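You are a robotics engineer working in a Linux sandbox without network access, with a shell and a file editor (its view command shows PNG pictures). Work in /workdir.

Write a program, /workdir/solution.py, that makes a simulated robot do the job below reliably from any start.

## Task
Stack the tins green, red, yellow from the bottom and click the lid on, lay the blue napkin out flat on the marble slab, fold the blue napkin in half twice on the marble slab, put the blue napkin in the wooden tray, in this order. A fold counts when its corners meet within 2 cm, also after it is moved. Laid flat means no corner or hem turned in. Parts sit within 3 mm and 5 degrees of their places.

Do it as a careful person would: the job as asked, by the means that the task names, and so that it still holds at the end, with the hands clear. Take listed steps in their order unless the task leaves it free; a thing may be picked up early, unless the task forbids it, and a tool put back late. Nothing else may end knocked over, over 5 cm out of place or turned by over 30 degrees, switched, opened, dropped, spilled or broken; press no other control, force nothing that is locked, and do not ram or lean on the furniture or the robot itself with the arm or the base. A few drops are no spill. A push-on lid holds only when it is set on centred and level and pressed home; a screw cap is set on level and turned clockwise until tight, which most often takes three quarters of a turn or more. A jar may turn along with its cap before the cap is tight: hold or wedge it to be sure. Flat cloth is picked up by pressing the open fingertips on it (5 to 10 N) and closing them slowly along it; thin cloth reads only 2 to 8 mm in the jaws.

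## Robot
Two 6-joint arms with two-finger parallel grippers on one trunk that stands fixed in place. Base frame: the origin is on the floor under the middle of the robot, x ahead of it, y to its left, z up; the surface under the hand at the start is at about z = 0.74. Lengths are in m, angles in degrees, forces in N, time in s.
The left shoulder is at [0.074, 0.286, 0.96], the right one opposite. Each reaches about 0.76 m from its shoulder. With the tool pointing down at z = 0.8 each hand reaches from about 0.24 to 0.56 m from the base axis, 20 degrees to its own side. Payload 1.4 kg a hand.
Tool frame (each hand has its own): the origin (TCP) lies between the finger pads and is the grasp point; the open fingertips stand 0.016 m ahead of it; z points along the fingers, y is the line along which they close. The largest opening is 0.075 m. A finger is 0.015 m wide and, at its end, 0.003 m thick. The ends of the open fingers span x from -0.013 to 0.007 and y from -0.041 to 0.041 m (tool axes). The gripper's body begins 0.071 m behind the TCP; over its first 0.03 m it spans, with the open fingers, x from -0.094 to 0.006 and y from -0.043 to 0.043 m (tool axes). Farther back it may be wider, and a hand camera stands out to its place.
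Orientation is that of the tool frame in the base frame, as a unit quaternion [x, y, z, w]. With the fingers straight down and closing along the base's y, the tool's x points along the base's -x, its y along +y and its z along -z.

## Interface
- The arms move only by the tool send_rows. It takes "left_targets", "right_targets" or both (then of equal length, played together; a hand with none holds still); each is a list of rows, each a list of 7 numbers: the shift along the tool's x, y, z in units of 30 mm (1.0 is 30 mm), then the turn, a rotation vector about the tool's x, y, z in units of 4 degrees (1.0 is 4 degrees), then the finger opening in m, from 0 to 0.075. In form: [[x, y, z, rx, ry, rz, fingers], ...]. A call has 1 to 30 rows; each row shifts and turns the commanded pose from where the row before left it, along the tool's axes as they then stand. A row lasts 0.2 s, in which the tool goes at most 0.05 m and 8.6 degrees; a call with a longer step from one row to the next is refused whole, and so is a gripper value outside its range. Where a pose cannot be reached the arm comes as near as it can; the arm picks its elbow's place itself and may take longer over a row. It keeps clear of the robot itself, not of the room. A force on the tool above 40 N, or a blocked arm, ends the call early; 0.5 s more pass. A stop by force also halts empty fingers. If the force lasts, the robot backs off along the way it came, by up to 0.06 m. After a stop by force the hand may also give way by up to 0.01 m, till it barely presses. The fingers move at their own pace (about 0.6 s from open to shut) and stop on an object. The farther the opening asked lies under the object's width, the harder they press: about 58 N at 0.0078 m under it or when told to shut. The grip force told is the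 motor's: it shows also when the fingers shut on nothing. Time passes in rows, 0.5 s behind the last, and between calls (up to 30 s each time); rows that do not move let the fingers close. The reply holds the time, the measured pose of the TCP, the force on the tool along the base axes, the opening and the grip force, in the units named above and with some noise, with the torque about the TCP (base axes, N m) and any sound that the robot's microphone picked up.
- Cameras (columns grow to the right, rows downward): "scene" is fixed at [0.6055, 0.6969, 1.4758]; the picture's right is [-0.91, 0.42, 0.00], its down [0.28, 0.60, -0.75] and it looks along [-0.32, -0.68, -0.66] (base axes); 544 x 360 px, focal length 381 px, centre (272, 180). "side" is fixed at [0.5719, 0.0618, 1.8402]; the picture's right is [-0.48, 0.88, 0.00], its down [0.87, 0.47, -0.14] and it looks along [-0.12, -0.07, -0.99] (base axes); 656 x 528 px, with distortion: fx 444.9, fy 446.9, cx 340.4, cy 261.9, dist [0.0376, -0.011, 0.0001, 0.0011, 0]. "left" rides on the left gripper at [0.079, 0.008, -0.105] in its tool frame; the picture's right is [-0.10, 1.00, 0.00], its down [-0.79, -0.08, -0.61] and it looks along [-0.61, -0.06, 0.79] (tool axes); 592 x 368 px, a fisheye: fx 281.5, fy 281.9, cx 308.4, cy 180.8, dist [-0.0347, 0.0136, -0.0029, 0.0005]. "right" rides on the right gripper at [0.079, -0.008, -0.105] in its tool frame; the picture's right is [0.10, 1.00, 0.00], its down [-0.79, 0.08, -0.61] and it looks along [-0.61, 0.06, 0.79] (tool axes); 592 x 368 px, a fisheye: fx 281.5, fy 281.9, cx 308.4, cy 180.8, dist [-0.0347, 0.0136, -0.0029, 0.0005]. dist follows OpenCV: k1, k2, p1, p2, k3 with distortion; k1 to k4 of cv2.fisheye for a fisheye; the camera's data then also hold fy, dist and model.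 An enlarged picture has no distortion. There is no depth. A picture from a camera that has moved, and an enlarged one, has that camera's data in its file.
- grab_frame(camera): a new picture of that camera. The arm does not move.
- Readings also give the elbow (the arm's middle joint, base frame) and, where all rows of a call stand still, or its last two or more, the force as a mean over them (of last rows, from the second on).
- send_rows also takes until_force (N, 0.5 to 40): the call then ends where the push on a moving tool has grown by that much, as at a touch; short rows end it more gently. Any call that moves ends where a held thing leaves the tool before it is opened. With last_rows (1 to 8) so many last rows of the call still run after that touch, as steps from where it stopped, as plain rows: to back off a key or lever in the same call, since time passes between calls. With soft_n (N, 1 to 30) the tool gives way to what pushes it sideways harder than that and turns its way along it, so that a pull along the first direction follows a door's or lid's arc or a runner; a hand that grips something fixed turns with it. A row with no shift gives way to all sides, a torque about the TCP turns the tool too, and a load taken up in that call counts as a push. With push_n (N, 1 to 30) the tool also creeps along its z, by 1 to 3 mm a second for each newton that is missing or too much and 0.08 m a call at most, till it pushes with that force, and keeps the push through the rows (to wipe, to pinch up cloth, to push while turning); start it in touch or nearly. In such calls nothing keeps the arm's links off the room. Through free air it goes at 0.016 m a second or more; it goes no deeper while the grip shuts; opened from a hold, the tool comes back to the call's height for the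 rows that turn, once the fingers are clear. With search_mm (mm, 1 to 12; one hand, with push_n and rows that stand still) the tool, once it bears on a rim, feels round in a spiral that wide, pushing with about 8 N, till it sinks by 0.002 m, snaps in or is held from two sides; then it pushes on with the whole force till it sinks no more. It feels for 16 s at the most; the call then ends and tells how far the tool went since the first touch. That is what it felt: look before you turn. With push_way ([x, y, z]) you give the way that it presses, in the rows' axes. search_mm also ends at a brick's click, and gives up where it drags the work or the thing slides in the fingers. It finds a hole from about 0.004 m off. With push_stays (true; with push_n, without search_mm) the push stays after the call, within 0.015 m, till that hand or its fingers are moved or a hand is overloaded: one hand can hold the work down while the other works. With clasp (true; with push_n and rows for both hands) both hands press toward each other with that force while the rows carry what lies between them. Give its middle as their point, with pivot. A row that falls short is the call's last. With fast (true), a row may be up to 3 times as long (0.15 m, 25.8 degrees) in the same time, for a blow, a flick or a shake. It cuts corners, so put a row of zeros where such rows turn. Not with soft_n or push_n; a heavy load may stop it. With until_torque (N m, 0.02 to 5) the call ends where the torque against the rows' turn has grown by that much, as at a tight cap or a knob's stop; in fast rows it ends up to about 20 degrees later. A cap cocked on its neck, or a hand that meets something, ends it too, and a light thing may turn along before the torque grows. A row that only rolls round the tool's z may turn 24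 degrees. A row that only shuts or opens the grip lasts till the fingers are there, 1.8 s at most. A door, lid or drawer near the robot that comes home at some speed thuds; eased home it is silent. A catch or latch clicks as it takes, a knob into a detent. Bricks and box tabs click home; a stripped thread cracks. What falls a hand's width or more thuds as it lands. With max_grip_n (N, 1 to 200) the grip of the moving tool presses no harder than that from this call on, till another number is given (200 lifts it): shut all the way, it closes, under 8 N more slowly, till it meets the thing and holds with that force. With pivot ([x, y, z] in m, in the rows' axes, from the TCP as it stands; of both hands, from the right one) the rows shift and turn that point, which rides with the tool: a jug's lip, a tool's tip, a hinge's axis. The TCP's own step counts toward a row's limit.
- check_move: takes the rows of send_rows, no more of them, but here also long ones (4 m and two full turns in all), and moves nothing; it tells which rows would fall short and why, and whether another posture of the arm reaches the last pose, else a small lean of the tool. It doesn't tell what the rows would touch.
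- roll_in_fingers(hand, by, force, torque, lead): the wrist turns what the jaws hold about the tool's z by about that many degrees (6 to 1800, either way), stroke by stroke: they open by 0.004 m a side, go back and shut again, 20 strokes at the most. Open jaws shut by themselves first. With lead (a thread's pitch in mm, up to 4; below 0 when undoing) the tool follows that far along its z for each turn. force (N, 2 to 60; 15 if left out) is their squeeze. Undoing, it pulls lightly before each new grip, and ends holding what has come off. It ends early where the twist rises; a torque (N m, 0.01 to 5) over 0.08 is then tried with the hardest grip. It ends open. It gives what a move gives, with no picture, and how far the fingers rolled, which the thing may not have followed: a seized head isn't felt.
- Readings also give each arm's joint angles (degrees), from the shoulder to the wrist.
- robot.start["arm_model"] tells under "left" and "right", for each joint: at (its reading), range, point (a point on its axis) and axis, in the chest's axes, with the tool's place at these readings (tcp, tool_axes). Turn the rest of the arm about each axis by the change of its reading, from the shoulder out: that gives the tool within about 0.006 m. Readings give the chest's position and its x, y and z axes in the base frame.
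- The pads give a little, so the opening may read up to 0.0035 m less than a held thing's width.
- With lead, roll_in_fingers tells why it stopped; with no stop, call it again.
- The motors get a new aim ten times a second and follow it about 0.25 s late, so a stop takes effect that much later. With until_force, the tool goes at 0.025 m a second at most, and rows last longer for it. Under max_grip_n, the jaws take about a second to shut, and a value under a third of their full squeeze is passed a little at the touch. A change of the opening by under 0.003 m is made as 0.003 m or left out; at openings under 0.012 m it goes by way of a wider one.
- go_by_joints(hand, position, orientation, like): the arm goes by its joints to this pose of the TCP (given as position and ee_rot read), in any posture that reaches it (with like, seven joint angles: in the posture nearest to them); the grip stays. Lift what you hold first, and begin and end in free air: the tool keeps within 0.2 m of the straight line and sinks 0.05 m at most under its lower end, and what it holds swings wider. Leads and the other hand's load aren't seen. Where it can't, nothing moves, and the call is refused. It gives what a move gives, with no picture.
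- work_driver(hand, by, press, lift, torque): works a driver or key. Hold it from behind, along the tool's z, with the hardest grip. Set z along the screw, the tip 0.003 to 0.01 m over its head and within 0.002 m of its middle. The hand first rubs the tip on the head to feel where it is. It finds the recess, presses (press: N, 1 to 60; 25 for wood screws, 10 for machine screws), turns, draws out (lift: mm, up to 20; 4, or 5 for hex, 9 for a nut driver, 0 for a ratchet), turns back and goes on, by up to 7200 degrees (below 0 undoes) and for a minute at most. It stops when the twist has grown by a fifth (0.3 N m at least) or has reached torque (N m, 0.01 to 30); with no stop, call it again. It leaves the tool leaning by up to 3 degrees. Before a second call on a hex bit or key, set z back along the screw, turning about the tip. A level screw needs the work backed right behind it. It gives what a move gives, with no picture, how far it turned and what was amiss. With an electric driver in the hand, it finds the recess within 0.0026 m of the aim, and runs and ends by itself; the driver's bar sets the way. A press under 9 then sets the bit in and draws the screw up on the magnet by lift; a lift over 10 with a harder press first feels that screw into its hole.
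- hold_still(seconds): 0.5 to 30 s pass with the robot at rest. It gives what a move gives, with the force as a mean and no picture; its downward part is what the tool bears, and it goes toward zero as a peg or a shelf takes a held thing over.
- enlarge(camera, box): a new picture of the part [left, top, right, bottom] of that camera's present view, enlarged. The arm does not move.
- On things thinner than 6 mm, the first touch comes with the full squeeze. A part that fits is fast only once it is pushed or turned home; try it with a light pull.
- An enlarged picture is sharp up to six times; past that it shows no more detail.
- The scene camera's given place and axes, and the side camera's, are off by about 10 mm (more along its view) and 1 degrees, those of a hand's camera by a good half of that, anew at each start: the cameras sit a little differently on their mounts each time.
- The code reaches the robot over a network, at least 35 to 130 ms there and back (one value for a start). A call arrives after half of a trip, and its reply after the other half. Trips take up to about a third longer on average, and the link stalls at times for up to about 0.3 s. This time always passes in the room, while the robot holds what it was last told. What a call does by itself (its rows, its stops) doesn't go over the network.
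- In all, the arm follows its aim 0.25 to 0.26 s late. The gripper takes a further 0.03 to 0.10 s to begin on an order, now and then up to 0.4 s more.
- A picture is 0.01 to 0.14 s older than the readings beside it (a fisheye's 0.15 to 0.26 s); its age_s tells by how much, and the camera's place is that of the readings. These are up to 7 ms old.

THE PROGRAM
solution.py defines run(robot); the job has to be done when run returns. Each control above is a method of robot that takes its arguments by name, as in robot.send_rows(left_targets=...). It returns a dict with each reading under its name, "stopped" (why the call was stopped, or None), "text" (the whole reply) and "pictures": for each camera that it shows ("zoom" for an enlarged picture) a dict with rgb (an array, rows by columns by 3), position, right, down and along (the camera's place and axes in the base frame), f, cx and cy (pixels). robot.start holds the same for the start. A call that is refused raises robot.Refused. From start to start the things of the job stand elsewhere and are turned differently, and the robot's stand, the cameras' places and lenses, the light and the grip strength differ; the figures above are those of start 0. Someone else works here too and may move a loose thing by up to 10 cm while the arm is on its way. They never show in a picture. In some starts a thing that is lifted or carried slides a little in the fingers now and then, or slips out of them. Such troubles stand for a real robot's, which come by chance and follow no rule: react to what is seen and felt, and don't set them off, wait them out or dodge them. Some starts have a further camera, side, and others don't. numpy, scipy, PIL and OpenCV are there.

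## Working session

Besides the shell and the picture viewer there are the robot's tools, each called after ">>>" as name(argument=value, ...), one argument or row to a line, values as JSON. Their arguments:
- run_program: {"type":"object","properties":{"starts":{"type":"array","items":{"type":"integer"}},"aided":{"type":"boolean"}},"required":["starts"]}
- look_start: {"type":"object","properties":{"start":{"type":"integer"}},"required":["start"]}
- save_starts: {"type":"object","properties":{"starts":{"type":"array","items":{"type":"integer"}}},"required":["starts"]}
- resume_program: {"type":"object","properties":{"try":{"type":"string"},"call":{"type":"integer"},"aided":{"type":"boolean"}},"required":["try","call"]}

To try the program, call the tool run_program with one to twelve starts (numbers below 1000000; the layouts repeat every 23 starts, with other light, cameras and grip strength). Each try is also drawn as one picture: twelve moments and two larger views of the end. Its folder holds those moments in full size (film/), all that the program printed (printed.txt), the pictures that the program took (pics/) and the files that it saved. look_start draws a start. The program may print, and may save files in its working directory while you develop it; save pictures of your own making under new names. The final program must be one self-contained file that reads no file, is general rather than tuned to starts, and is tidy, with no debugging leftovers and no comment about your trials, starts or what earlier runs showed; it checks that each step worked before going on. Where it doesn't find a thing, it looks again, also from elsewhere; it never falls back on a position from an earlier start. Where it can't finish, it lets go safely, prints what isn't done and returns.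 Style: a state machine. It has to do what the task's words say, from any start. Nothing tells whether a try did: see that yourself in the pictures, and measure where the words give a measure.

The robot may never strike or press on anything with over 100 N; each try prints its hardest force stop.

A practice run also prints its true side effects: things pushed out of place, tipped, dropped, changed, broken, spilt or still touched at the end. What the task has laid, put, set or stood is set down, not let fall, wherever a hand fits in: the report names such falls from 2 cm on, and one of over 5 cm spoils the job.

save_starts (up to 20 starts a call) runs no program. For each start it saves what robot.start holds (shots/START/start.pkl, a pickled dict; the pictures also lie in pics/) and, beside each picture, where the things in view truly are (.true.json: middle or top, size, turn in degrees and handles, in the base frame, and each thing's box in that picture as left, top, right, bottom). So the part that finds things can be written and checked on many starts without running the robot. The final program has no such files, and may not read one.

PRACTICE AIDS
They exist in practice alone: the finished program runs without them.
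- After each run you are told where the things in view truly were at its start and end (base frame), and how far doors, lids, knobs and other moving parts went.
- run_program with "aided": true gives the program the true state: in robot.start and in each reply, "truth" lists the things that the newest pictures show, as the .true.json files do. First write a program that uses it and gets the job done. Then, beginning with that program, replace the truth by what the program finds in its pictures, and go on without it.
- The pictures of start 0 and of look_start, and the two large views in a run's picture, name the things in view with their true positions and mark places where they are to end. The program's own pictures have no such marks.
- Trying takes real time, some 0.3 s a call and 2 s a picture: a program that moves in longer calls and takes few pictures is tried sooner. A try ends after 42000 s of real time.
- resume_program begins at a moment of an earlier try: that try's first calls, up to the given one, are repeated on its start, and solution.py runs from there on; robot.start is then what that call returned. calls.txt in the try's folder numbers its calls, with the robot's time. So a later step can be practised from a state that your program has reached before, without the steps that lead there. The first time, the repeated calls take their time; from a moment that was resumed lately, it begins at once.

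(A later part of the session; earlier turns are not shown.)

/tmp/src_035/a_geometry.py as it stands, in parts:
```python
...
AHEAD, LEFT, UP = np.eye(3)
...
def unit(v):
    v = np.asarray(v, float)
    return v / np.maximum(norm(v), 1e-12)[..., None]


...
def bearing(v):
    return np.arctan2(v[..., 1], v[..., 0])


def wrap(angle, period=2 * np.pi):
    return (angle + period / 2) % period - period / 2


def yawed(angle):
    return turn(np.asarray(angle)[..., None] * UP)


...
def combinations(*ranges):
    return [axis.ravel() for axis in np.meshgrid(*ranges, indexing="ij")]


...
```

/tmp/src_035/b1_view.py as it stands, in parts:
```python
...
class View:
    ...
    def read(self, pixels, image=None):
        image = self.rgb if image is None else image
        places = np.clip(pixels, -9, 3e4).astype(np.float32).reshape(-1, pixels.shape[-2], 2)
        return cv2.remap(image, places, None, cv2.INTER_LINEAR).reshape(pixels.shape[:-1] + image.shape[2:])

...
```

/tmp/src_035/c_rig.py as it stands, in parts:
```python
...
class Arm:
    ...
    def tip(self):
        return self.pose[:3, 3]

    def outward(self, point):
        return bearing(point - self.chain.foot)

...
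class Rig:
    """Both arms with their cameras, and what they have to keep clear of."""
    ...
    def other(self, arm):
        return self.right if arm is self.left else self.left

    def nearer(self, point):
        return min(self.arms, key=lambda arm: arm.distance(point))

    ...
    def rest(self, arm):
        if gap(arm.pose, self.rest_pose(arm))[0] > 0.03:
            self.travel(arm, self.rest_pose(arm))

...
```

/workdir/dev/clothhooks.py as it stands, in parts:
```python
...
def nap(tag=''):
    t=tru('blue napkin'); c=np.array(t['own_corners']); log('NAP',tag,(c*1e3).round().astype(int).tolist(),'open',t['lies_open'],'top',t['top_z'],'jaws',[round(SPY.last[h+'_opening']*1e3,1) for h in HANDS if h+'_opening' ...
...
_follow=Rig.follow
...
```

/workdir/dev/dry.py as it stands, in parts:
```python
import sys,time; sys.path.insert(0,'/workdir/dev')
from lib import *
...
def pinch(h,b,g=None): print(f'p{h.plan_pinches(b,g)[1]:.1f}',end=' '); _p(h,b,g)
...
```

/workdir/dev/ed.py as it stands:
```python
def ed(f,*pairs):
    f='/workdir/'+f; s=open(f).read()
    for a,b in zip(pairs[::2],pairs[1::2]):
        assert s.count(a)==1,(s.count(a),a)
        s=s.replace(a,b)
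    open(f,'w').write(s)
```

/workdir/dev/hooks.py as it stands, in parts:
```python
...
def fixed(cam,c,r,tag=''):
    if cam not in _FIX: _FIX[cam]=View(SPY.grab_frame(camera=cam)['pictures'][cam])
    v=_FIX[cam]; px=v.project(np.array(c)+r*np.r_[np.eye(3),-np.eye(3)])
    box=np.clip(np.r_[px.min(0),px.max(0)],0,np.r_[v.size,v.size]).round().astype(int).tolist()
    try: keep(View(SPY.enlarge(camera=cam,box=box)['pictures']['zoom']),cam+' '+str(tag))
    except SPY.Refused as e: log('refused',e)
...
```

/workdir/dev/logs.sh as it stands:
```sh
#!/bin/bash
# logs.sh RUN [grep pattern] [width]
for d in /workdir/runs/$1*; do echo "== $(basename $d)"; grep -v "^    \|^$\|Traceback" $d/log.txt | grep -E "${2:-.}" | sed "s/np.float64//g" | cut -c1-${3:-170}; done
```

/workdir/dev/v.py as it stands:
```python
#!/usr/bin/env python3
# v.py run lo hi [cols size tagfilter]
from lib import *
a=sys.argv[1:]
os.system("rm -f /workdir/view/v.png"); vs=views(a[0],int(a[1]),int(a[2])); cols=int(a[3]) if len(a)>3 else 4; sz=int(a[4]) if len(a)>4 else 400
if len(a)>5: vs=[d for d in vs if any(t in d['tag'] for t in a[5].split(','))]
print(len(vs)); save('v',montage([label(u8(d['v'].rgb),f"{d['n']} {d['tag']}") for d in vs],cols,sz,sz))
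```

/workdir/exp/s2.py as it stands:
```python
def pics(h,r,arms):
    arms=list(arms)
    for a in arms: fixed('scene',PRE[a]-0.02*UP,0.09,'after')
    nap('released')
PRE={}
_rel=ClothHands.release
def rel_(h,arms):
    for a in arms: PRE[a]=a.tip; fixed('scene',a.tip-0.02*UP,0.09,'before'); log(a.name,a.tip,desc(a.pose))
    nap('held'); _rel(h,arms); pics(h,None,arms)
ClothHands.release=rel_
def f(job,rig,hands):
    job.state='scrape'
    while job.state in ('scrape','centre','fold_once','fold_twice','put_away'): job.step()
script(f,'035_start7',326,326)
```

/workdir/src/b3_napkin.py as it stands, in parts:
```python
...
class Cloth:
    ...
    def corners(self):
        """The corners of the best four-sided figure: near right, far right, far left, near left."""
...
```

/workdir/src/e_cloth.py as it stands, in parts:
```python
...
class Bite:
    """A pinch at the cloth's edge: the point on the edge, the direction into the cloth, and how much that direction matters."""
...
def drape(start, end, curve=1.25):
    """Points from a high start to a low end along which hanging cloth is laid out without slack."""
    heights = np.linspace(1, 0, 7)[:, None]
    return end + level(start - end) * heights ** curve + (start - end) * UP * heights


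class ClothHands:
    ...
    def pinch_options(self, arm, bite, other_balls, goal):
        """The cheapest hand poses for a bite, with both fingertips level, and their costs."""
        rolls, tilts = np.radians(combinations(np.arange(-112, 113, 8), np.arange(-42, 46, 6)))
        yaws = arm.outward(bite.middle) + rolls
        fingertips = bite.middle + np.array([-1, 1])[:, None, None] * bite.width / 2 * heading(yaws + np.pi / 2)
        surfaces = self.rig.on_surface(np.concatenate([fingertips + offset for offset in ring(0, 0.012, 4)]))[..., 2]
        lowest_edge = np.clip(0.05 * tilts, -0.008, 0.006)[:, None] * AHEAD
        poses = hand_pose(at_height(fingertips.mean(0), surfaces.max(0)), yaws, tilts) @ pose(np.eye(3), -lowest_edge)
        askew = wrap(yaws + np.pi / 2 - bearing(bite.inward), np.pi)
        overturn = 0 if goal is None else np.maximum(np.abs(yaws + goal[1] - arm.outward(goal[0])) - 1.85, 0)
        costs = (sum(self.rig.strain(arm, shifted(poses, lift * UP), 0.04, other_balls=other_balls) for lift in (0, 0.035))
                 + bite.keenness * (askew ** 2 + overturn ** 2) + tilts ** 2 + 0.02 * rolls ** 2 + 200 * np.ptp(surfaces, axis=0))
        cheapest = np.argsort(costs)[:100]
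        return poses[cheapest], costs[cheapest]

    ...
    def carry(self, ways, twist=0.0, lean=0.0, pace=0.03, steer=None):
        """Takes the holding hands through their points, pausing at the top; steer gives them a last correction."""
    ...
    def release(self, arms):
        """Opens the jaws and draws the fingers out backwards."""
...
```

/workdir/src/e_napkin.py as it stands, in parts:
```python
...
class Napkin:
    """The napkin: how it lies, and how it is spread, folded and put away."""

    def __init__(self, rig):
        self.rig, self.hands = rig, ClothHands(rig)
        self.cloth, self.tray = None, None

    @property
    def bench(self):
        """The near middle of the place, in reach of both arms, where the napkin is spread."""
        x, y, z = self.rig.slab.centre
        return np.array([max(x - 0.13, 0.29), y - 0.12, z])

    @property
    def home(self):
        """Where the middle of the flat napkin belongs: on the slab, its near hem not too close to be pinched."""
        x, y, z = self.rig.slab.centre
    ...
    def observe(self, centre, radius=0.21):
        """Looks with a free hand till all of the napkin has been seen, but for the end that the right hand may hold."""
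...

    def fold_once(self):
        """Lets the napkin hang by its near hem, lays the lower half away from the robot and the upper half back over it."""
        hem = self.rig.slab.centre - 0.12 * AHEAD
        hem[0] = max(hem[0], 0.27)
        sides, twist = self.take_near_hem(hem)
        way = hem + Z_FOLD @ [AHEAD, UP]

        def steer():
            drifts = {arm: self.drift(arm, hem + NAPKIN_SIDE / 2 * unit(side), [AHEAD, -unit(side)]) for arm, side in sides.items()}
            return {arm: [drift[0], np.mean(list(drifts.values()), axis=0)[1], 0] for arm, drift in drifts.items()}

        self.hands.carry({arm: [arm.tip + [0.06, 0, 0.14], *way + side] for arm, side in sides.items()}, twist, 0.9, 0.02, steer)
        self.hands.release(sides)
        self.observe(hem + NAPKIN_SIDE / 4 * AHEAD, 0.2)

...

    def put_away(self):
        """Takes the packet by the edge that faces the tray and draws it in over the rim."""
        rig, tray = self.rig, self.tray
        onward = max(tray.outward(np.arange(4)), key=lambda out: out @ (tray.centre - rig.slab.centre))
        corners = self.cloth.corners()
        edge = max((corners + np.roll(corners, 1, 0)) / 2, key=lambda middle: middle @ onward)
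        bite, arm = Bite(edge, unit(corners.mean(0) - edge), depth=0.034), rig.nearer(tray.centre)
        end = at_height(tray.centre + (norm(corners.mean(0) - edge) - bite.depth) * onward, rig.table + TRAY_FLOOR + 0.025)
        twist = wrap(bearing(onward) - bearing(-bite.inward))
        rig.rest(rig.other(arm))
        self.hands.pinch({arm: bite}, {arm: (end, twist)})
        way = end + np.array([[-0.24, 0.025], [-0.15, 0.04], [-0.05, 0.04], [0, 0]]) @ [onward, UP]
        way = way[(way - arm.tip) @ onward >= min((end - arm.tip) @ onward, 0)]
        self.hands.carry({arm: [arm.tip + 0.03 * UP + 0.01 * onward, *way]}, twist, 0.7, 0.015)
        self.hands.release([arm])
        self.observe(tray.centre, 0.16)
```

View /workdir/view/v.png

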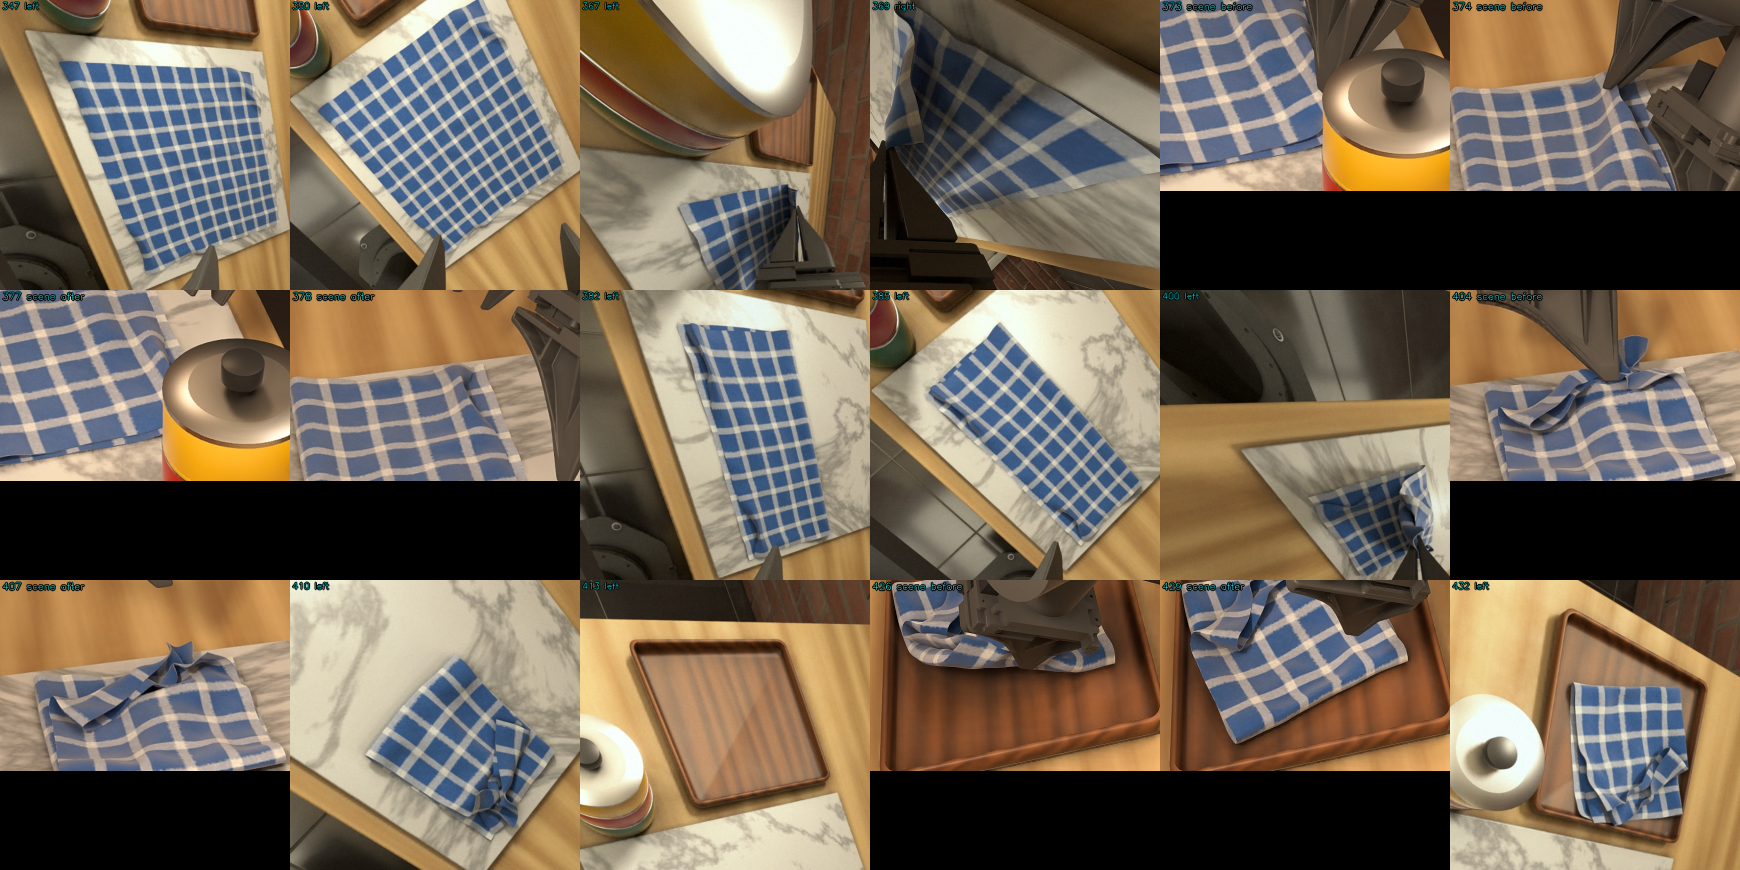

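```bash
cd /workdir && cp -r src /tmp/src_039 && cat > /tmp/e.py <<'EOF'
import sys,re; sys.path.insert(0,'/workdir/dev')
from ed import ed
ed('src/e_cloth.py','''        rolls, tilts = np.radians(combinations(np.arange(-112, 113, 8), np.arange(-42, 46, 6)))
        yaws = arm.outward(bite.middle) + rolls
''','''        rolls, tilts = np.radians(combinations(np.arange(-112.5, 113, 7.5), np.arange(-42, 46, 6)))
        yaws = arm.outward(bite.middle) + rolls + wrap(bearing(bite.inward) - arm.outward(bite.middle), np.radians(7.5))
''','''    @property
    def width(self):''','''    @classmethod
    def astride(cls, point, across):
        """A pinch with both fingertips on the cloth, which raises a ridge through a point."""
        return cls(point - 0.012 * across, across, 30.0, 0.034)

    @property
    def width(self):''')
s=open('/workdir/src/e_napkin.py').read()
def cut(s,a,b,new):
    i=s.index(a); j=s.index(b,i); return s[:i]+new+s[j:]
s=cut(s,'    def fold_once(','    def put_away(','''    def halve(self, bites, end, onward, twist):
        """Lifts the napkin by its middle line till both halves hang, and draws them down together towards an end."""
        middle = np.mean([bite.middle for bite in bites.values()], axis=0)
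        sides = {arm: yawed(twist) @ (bite.middle - middle) for arm, bite in bites.items()}
        top = end - 0.22 * onward + 0.165 * UP
        way = np.array([top, *drape(top - 0.025 * UP, end + 0.018 * UP, 1.6)])
        self.hands.pinch(bites)
        self.hands.carry({arm: [arm.tip + 0.16 * UP, *way + side] for arm, side in sides.items()}, twist, 0.9, 0.015)
        self.hands.release(sides)
        self.observe(end - 0.06 * onward, 0.1 + 0.05 * len(bites))

    def fold_once(self):
        rig = self.rig
        near_right, far_right, far_left, near_left = self.cloth.corners()
        right, left = (near_right + far_right) / 2, (near_left + far_left) / 2
        along = unit(left - right)
        bites = {rig.left: Bite.astride(left - 0.05 * along, np.cross(along, UP)),
                 rig.right: Bite.astride(right + 0.05 * along, np.cross(along, UP))}
        self.halve(bites, self.home - 0.1 * AHEAD, -AHEAD, np.pi / 2 - bearing(along))

    def fold_twice(self):
        rig = self.rig
        near_right, far_right, far_left, near_left = corners = self.cloth.corners()
        along, arm = unit(near_left + far_left - near_right - far_right), rig.nearer(corners.mean(0))
        rig.rest(rig.other(arm))
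        self.halve({arm: Bite.astride(corners.mean(0), along)}, rig.slab.centre + 0.08 * LEFT, LEFT, np.pi / 2 - bearing(along))

''')
open('/workdir/src/e_napkin.py','w').write(s)
EOF
python3 /tmp/e.py; cat >> exp/s2.py <<'EOF'
def _fo2(rig,routes,pace=0.03):
    _follow(rig,routes,pace)
    if traceback.extract_stack()[-2].name=='carry' and list(routes)[0].tip[2]>0.88: fixed('scene',np.mean([a.tip for a in routes],0)-0.08*UP,0.06+0.05*len(routes),'hang'); nap('hang')
Rig.follow=_fo2
EOF
dev/x.sh exp/s2.py; (python3 dev/dry.py 17 7 9 > /tmp/d1.txt 2>&1 & python3 dev/dry.py 11 20 13 > /tmp/d2.txt 2>&1; wait); cat /tmp/d1.txt /tmp/d2.txt
```

```text
17 [ 0.51 -0.11] | draw p0.1 c1.0 | stretch p1.2 c1.6 | flat p2.3 c2.8 True| scr | scr | f1 p0.2 c3.0 | f2 p0.0 c1.4 | put p0.2 c1.4 
7 [0.46 0.29] | draw p0.4 c1.0 | stretch p0.0 c1.4 | flat p0.3 c3.2 True| scr | scr | f1 p1.7 c2.5 | f2 p0.0 c0.5 | put p0.0 c2.3 
9 [ 0.36 -0.06] | draw p0.0 c1.0 | stretch p0.1 c1.3 | flat p0.1 c3.1 True| scr | scr | f1 p0.2 c2.6 | f2 p0.0 c0.9 | put p0.0 c0.6 
11 [0.36 0.24] | draw p0.0 c1.1 | stretch p0.0 c1.2 | flat p0.1 c3.3 True| scr | scr | f1 p0.2 c2.9 | f2 p0.0 c0.5 | put p0.0 c1.4 
20 [ 0.51 -0.01] | draw p0.0 c1.2 | stretch p0.1 c1.6 | flat p0.9 c2.8 True| scr | scr | f1 p0.1 c2.7 | f2 p0.1 c1.8 | put p0.0 c1.5 
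13 [0.46 0.04] | draw p0.0 c1.2 | stretch p0.1 c1.0 | flat p0.1 c2.6 True| scr | scr | f1 p0.1 c2.0 | f2 p0.0 c1.0 | put p0.0 c0.8 
```

>>> resume_program(
  try="035_start7",
  call=326,
  aided=true,
)

```text
start 7: the program ran to its end; ended at 588 s after 73 calls; force stops 0; side effects: none; picture: runs/040_start7/film.png
truly, at the start (base frame, m): green tiffin tin middle [0.336, 0.523, 0.763], turned 39.0 degrees; red tiffin tin middle [0.386, 0.044, 0.763], turned -122.0 degrees; yellow tiffin tin middle [0.346, 0.654, 0.763], turned -77.0 degrees; tiffin lid middle [0.442, -0.085, 0.754], turned 172.0 degrees; blue napkin middle [0.638, 0.003, 0.763], its own corners [[0.634, 0.024, 0.741], [0.712, -0.054, 0.741], [0.673, 0.046, 0.741], [0.528, 0.056, 0.742]], 17% lying open; marble slab top [0.46, 0.29, 0.75], turned -90.0 degrees; lunch tray top [0.53, 0.602, 0.745], turned -90.0 degrees; wooden tray middle [0.53, 0.602, 0.751], turned -90.0 degrees
truly, at the end (base frame, m): green tiffin tin middle [0.336, 0.522, 0.763], turned 40.0 degrees; red tiffin tin middle [0.335, 0.523, 0.803], turned -49.0 degrees; yellow tiffin tin middle [0.335, 0.523, 0.843], turned -78.0 degrees; tiffin lid middle [0.335, 0.523, 0.874], turned -117.0 degrees; blue napkin middle [0.453, 0.27, 0.759], its own corners [[0.534, 0.225, 0.751], [0.445, 0.129, 0.757], [0.37, 0.306, 0.754], [0.537, 0.249, 0.76]], 33% lying open; marble slab top [0.46, 0.29, 0.75], turned -90.0 degrees; lunch tray top [0.53, 0.602, 0.745], turned -90.0 degrees
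```

```bash
cd /workdir; dev/logs.sh 040; cd dev; python3 v.py 040 351 9999 6 290 | tail -1
```

```text
== 040_start7
11:07:16
[350 497s 81r]   seen scrape 2 share 1.02 hem [0.317] open 0.96
[350 497s 81r]   SHAPE scrape -> fold_once sides [310, 310, 314, 313] cg [1, 7, 6, 2] eg 5 true [310, 311, 315, 305] [443, 434] 0.96
[350 497s 81r] STATE -> fold_once
[362 522s 152r]   drawn 0.044000000000000004 9 [('left', 0.0017, [1.0, 1.0, 4.0]), ('right', 0.0017, [-2.0, 1.0, 5.0])]
[365 526s 188r] NAP hang [[475, 138, 763], [475, 162, 759], [440, 442, 762], [440, 428, 764]] open 0.09 top 0.921 jaws []
[368 534s 230r] left [0.3554 0.3964 0.769 ] yaw 99 z [ 0.52  0.33 -0.79]
[369 534s 230r] right [0.3648 0.1853 0.7741] yaw 105 z [ 0.57  0.55 -0.61]
[369 534s 230r] NAP held [[513, 138, 751], [510, 142, 751], [489, 453, 751], [484, 435, 751]] open 0.48 top 0.784 jaws []
[373 538s 243r] NAP released [[513, 139, 751], [511, 142, 751], [489, 453, 751], [484, 435, 751]] open 0.49 top 0.763 jaws []
[377 547s 250r]   seen halve 1 share 0.51 hem [0.325] open 0.49
[377 547s 250r]   SHAPE fold_once -> fold_twice sides [155, 317, 154, 318] cg [5, 7, 4, 1] eg 4 true [4, 312, 19, 297] [315, 294] 0.49
[377 547s 250r] NAP  [[513, 139, 751], [511, 142, 751], [489, 453, 751], [484, 435, 751]] open 0.49 top 0.763 jaws []
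[377 547s 250r] STATE -> fold_twice
[384 560s 310r]   REPLY send_rows stopped in row 10 (left hand): the held thing left the tool; the commanded pose is now the measured one ['stopped in row 10 (left hand):
[386 566s 345r]   drawn 0.044000000000000004 9 [('left', 0.0017, [3.0, -3.0, 4.0])]
[388 572s 378r] NAP hang [[530, 160, 763], [473, 85, 756], [379, 292, 758], [505, 168, 772]] open 0.24 top 0.923 jaws []
[390 577s 409r] left [0.4629 0.3672 0.7653] yaw 0 z [-0.03 -0.59 -0.81]
[390 577s 409r] NAP held [[534, 225, 751], [445, 130, 758], [370, 306, 754], [536, 250, 760]] open 0.33 top 0.798 jaws []
[393 581s 420r] NAP released [[534, 225, 751], [445, 129, 757], [370, 306, 754], [537, 249, 760]] open 0.33 top 0.796 jaws []
[399 588s 426r]   seen halve 2 share 0.35 hem [0.131] open 0.33
[399 588s 426r]   SHAPE fold_twice -> draw_out sides [152, 252, 186, 234] cg [7, 3, 77, 47] eg 64 true [131, 192, 177, 26] [183, 151] 0.33
[399 588s 426r] STATE -> draw_out
[399 588s 426r] END
11
```

View /workdir/view/v.png

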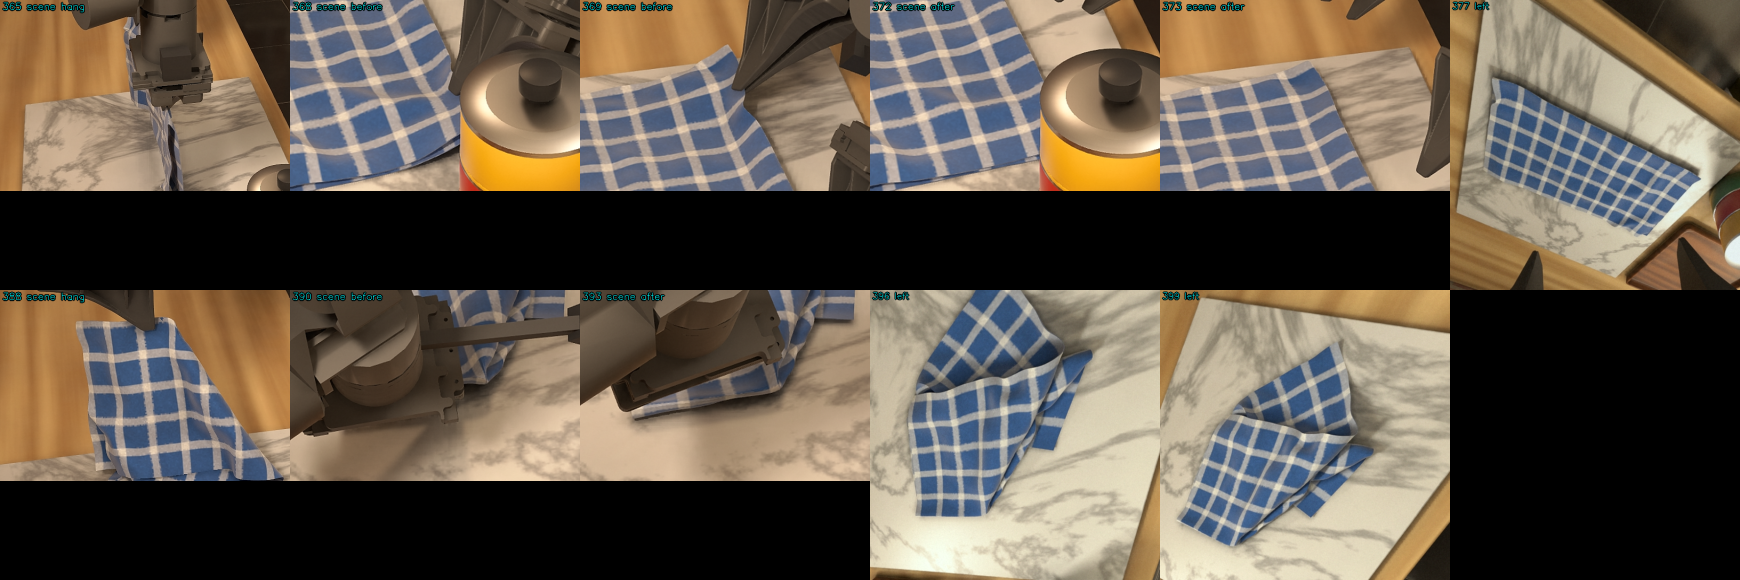

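```bash
cd /workdir && wc -l src/*.py && cat src/e_cloth.py
```

```text
  242 src/a_geometry.py
  180 src/b1_view.py
  117 src/b2_tiffin.py
  115 src/b3_napkin.py
  438 src/c_rig.py
  269 src/d_tiffin.py
  192 src/e_cloth.py
  271 src/e_napkin.py
  115 src/f_job.py
 1939 total


# ---------------------------------------------------------------- handling cloth

@dataclass
class Bite:
    """A pinch at the cloth's edge: the point on the edge, the direction into the cloth, and how much that direction matters."""
    edge: np.ndarray
    inward: np.ndarray
    keenness: float = 3.0
    depth: float = 0.028

    @classmethod
    def astride(cls, point, across):
        """A pinch with both fingertips on the cloth, which raises a ridge through a point."""
        return cls(point - 0.012 * across, across, 30.0, 0.034)

    @property
    def width(self):
        return self.depth + 0.01

    @property
    def middle(self):
        return self.edge + (self.depth - self.width / 2) * self.inward


def drape(start, end, curve=1.25):
    """Points from a high start to a low end along which hanging cloth is laid out without slack."""
    heights = np.linspace(1, 0, 7)[:, None]
    return end + level(start - end) * heights ** curve + (start - end) * UP * heights


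class ClothHands:
    """Pinching cloth up, carrying it and letting it go, with one hand or both."""

    def __init__(self, rig):
        self.rig = rig
        self.holders = []

    # ------------------------------------------------------------ planning

    def pinch_options(self, arm, bite, other_balls, goal):
        """The cheapest hand poses for a bite, with both fingertips level, and their costs."""
        rolls, tilts = np.radians(combinations(np.arange(-112.5, 113, 7.5), np.arange(-42, 46, 6)))
        yaws = arm.outward(bite.middle) + rolls + wrap(bearing(bite.inward) - arm.outward(bite.middle), np.radians(7.5))
        fingertips = bite.middle + np.array([-1, 1])[:, None, None] * bite.width / 2 * heading(yaws + np.pi / 2)
        surfaces = self.rig.on_surface(np.concatenate([fingertips + offset for offset in ring(0, 0.012, 4)]))[..., 2]
        lowest_edge = np.clip(0.05 * tilts, -0.008, 0.006)[:, None] * AHEAD
        poses = hand_pose(at_height(fingertips.mean(0), surfaces.max(0)), yaws, tilts) @ pose(np.eye(3), -lowest_edge)
        askew = wrap(yaws + np.pi / 2 - bearing(bite.inward), np.pi)
        overturn = 0 if goal is None else np.maximum(np.abs(yaws + goal[1] - arm.outward(goal[0])) - 1.85, 0)
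        costs = (sum(self.rig.strain(arm, shifted(poses, lift * UP), 0.04, other_balls=other_balls) for lift in (0, 0.035))
                 + bite.keenness * (askew ** 2 + overturn ** 2) + tilts ** 2 + 0.02 * rolls ** 2 + 200 * np.ptp(surfaces, axis=0))
        cheapest = np.argsort(costs)[:100]
        return poses[cheapest], costs[cheapest]

    def plan_pinches(self, bites, goals=None):
        """A pose for each hand's bite, and their cost; a hand's goal is a point and the twist that it is to have there."""
        other_balls = NO_ARM if len(bites) == 2 else None
        poses, costs = zip(*(self.pinch_options(arm, bite, other_balls, (goals or {}).get(arm)) for arm, bite in bites.items()))
        total = costs[0]
        if len(bites) == 2:
            first, second = (arm.balls(arm.solve(options)[0], 0.04) for arm, options in zip(bites, poses))
            apart = arms_apart(first[:, None], second)
            total = costs[0][:, None] + costs[1] + np.where(apart > 0.012, np.maximum(1 - apart / 0.04, 0), np.inf)
        picks = np.unravel_index(total.argmin(), total.shape)
        return {arm: options[pick] for arm, options, pick in zip(bites, poses, picks)}, total.min()

    def nearest_route(self, arm, start, wishes, other_balls):
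        """Hand poses at the wished places, turned no more than reach and room demand, least of all at the end."""
        rolls, outward, sideways = np.radians(combinations(np.arange(-60, 61, 15), np.arange(-45, 91, 15), np.arange(-45, 46, 15)))
        bearings = arm.outward(wishes[:, None, :3, 3])
        leans = outward[:, None] * heading(bearings - np.pi / 2) + sideways[:, None] * heading(bearings)
        options = pose(turn(leans) @ yawed(rolls) @ wishes[:, None, :3, :3], wishes[:, None, :3, 3])
        weights = 0.5 + 8 * np.linspace(0, 1, len(wishes))[:, None] ** 8
        costs = 3 * self.rig.strain(arm, options, 0.025, other_balls=other_balls) + weights * (norm(leans) ** 2 + 2 * rolls ** 2)
        return self.rig.cheapest_route(arm, options, costs, start)

    def plan_carry(self, starts, ways, twist=0.0, lean=0.0):
        """Routes through each hand's points, and their cost; the hands turn by twist and end leaning into the last leg."""
        ways = {arm: np.array([starts[arm][:3, 3], *way]) for arm, way in ways.items()}
        legs = np.diff(list(ways.values()), axis=1)
        counts = np.ceil(norm(legs).max(0) / 0.05).astype(int)
        shares = np.linspace(0, 1, counts.sum() + 1)[1:]
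        lean_axis = np.cross(UP, unit(level(legs[:, -1].sum(0))))
        turns = turn(lean * shares[:, None] ** 2 * lean_axis) @ yawed(twist * np.minimum(2 * shares, 1))
        wishes = {arm: pose(turns @ starts[arm][:3, :3],
                            np.concatenate([np.linspace(a, b, n + 1)[1:] for a, b, n in zip(way, way[1:], counts)]))
                  for arm, way in ways.items()}
        plans = []
        for order in itertools.permutations(ways):
            routes, total, balls = {}, 0.0, None if len(ways) == 1 else NO_ARM
            for arm in order:
                routes[arm], cost = self.nearest_route(arm, starts[arm], wishes[arm], balls)
                total, balls = total + cost, arm.balls(arm.solve(routes[arm])[0], 0.025)[:, None]
            plans.append((routes, total / len(shares)))
        return min(plans, key=lambda plan: plan[1])

    # ------------------------------------------------------------ doing

    @staticmethod
    def holds_cloth(arm):
        return 0.0008 < arm.opening < 0.02

    def pinch(self, bites, goals=None):
        """Takes hold of the cloth with each hand; one that comes up empty tries again, wider and harder."""
        if len(bites) == 2:
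            for arm in bites:
                self.rig.rest(arm)
        poses, cost = self.plan_pinches(bites, goals)
        if np.isinf(cost):
            raise Setback("the napkin cannot be pinched there")
        for arm, target in poses.items():
            self.rig.travel(arm, shifted(target, 0.035 * UP - 0.025 * target[:3, 2]), bites[arm].width)
        self.holders += bites
        for extra in range(3):
            self.draw_together(poses, max(bite.width for bite in bites.values()) + 0.008 * extra, 9 + 2 * extra)
            poses = {arm: target for arm, target in poses.items() if not self.holds_cloth(arm)}
            if not poses:
                return
        self.release(poses)
        raise Setback("the cloth did not come up between the fingers")

    def draw_together(self, poses, width, force):
        """Presses the open fingertips on the cloth and closes them slowly."""
        rig = self.rig
        rig.set_jaws(dict.fromkeys(poses, width))
        over = {arm: shifted(target, 0.006 * UP) for arm, target in poses.items()}
        rig.follow({arm: [shifted(target, 0.025 * UP), target] for arm, target in over.items()}, 0.015)
        rig.settle(over, 0.0012, 3)
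        relaxed = {arm: arm.aim for arm in poses}
        rig.press({arm: -force * UP for arm in poses}, 3)
        openings = np.r_[np.arange(width, 0.005, -0.004), 0]
        with contextlib.suppress(Setback):
            rig.send({arm: [arm.aim] * len(openings) for arm in poses}, dict.fromkeys(poses, openings))
        rig.set_jaws(dict.fromkeys(poses, 0.0))
        rig.swing(relaxed, 0.01)

    def carry(self, ways, twist=0.0, lean=0.0, pace=0.03, steer=None):
        """Takes the holding hands through their points, pausing at the top; steer gives them a last correction."""
        routes, cost = self.plan_carry({arm: arm.pose for arm in ways}, ways, twist, lean)
        if np.isinf(cost):
            raise Setback("no free way for the napkin")
        heights = np.mean(list(routes.values()), axis=0)[:, 2, 3]
        pause = 1 + (heights.argmax() if steer is None else np.flatnonzero(heights > heights[-1] + 0.045)[-1])
        stops = sorted({0, 1 + heights.argmax(), pause, len(heights)})
        for first, last in zip(stops, stops[1:]):
            if steer and first == pause:
                routes = {arm: shifted(routes[arm], shift) for arm, shift in steer().items()}
            self.rig.follow({arm: route[first:last] for arm, route in routes.items()}, pace)
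            if not all(map(self.holds_cloth, ways)):
                raise Setback("the napkin slipped from the fingers")
        if steer:
            self.rig.settle({arm: route[-1] for arm, route in routes.items()}, 0.0015, 3)

    def release(self, arms):
        """Opens the jaws and draws the fingers out backwards."""
        rig, arms = self.rig, list(arms)
        self.holders = [arm for arm in self.holders if arm not in arms]
        rig.set_jaws(dict.fromkeys(arms, 0.025))
        steps = np.array([[0.012, 0], [0.024, 0], [0.035, 0.002], [0.04, 0.015], [0.04, 0.035]])
        rig.follow({arm: self.nearest_route(arm, arm.pose, shifted(arm.pose, steps @ [-arm.pose[:3, 2], UP]), None)[0]
                    for arm in arms}, 0.014)

    def slide(self, start, goal, twist=0.0, lead=0.0):
        """Moves flat cloth like a sheet, its middle from start to goal, under open fingertips about lead ahead of that."""
        rig, onward = self.rig, unit(level(goal - start))
        arm = rig.nearer(start + lead * onward)
        rig.rest(rig.other(arm))
        rolls, tilts, leads = combinations(np.radians(np.arange(-105, 106, 15)), np.radians(np.arange(-40, 41, 10)),
                                           np.linspace(-0.1, 0.1, 5))
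        shares = np.linspace(0, 1, int(norm(goal - start) / 0.012) + 4)[:, None]
        yaws = arm.outward(start) + rolls
        tips = start + shares[..., None] * (goal - start) + leads[:, None] * heading(bearing(onward) + shares * twist)
        poses = hand_pose(at_height(tips, rig.slab.centre[2] + 0.006), yaws + shares * twist, tilts)
        costs = (sum(rig.strain(arm, shifted(poses[[0, -1]], lift * UP), JAW_OPEN).sum(0) for lift in (0, 0.035))
                 + 2 * wrap(yaws - bearing(onward), np.pi) ** 2 + tilts ** 2 + 12 * np.abs(leads - lead)
                 + 300 * np.maximum(rig.slab.beyond(tips).max(0) + 0.015, 0))
        if np.isinf(costs.min()):
            raise Setback("the napkin cannot be slid there")
        poses = poses[:, costs.argmin()]
        rig.travel(arm, shifted(poses[0], 0.035 * UP))
        rig.go(arm, poses[0], 0.015)
        rig.settle({arm: poses[0]}, 0.0015, 2)
        rig.press({arm: -5 * UP}, 3)
        angles, touched = arm.solve(poses)[0], arm.tip
        track = angles + arm.chain.torques(angles, poses[:, :3, 3], -5 * UP) / JOINT_STIFFNESS
        rig.send({arm: track[1:] - track[0] + arm.aim})
        lag = level(poses[-1, :3, 3] - poses[0, :3, 3] + touched - arm.tip)
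        rig.swing({arm: arm.aim + arm.solve(shifted(poses[-1], lag))[0] - angles[-1]}, 0.012)
        rig.go(arm, shifted(arm.pose, 0.002 * UP), 0.015)
        rig.go(arm, shifted(poses[-1], 0.035 * UP), 0.015)
```

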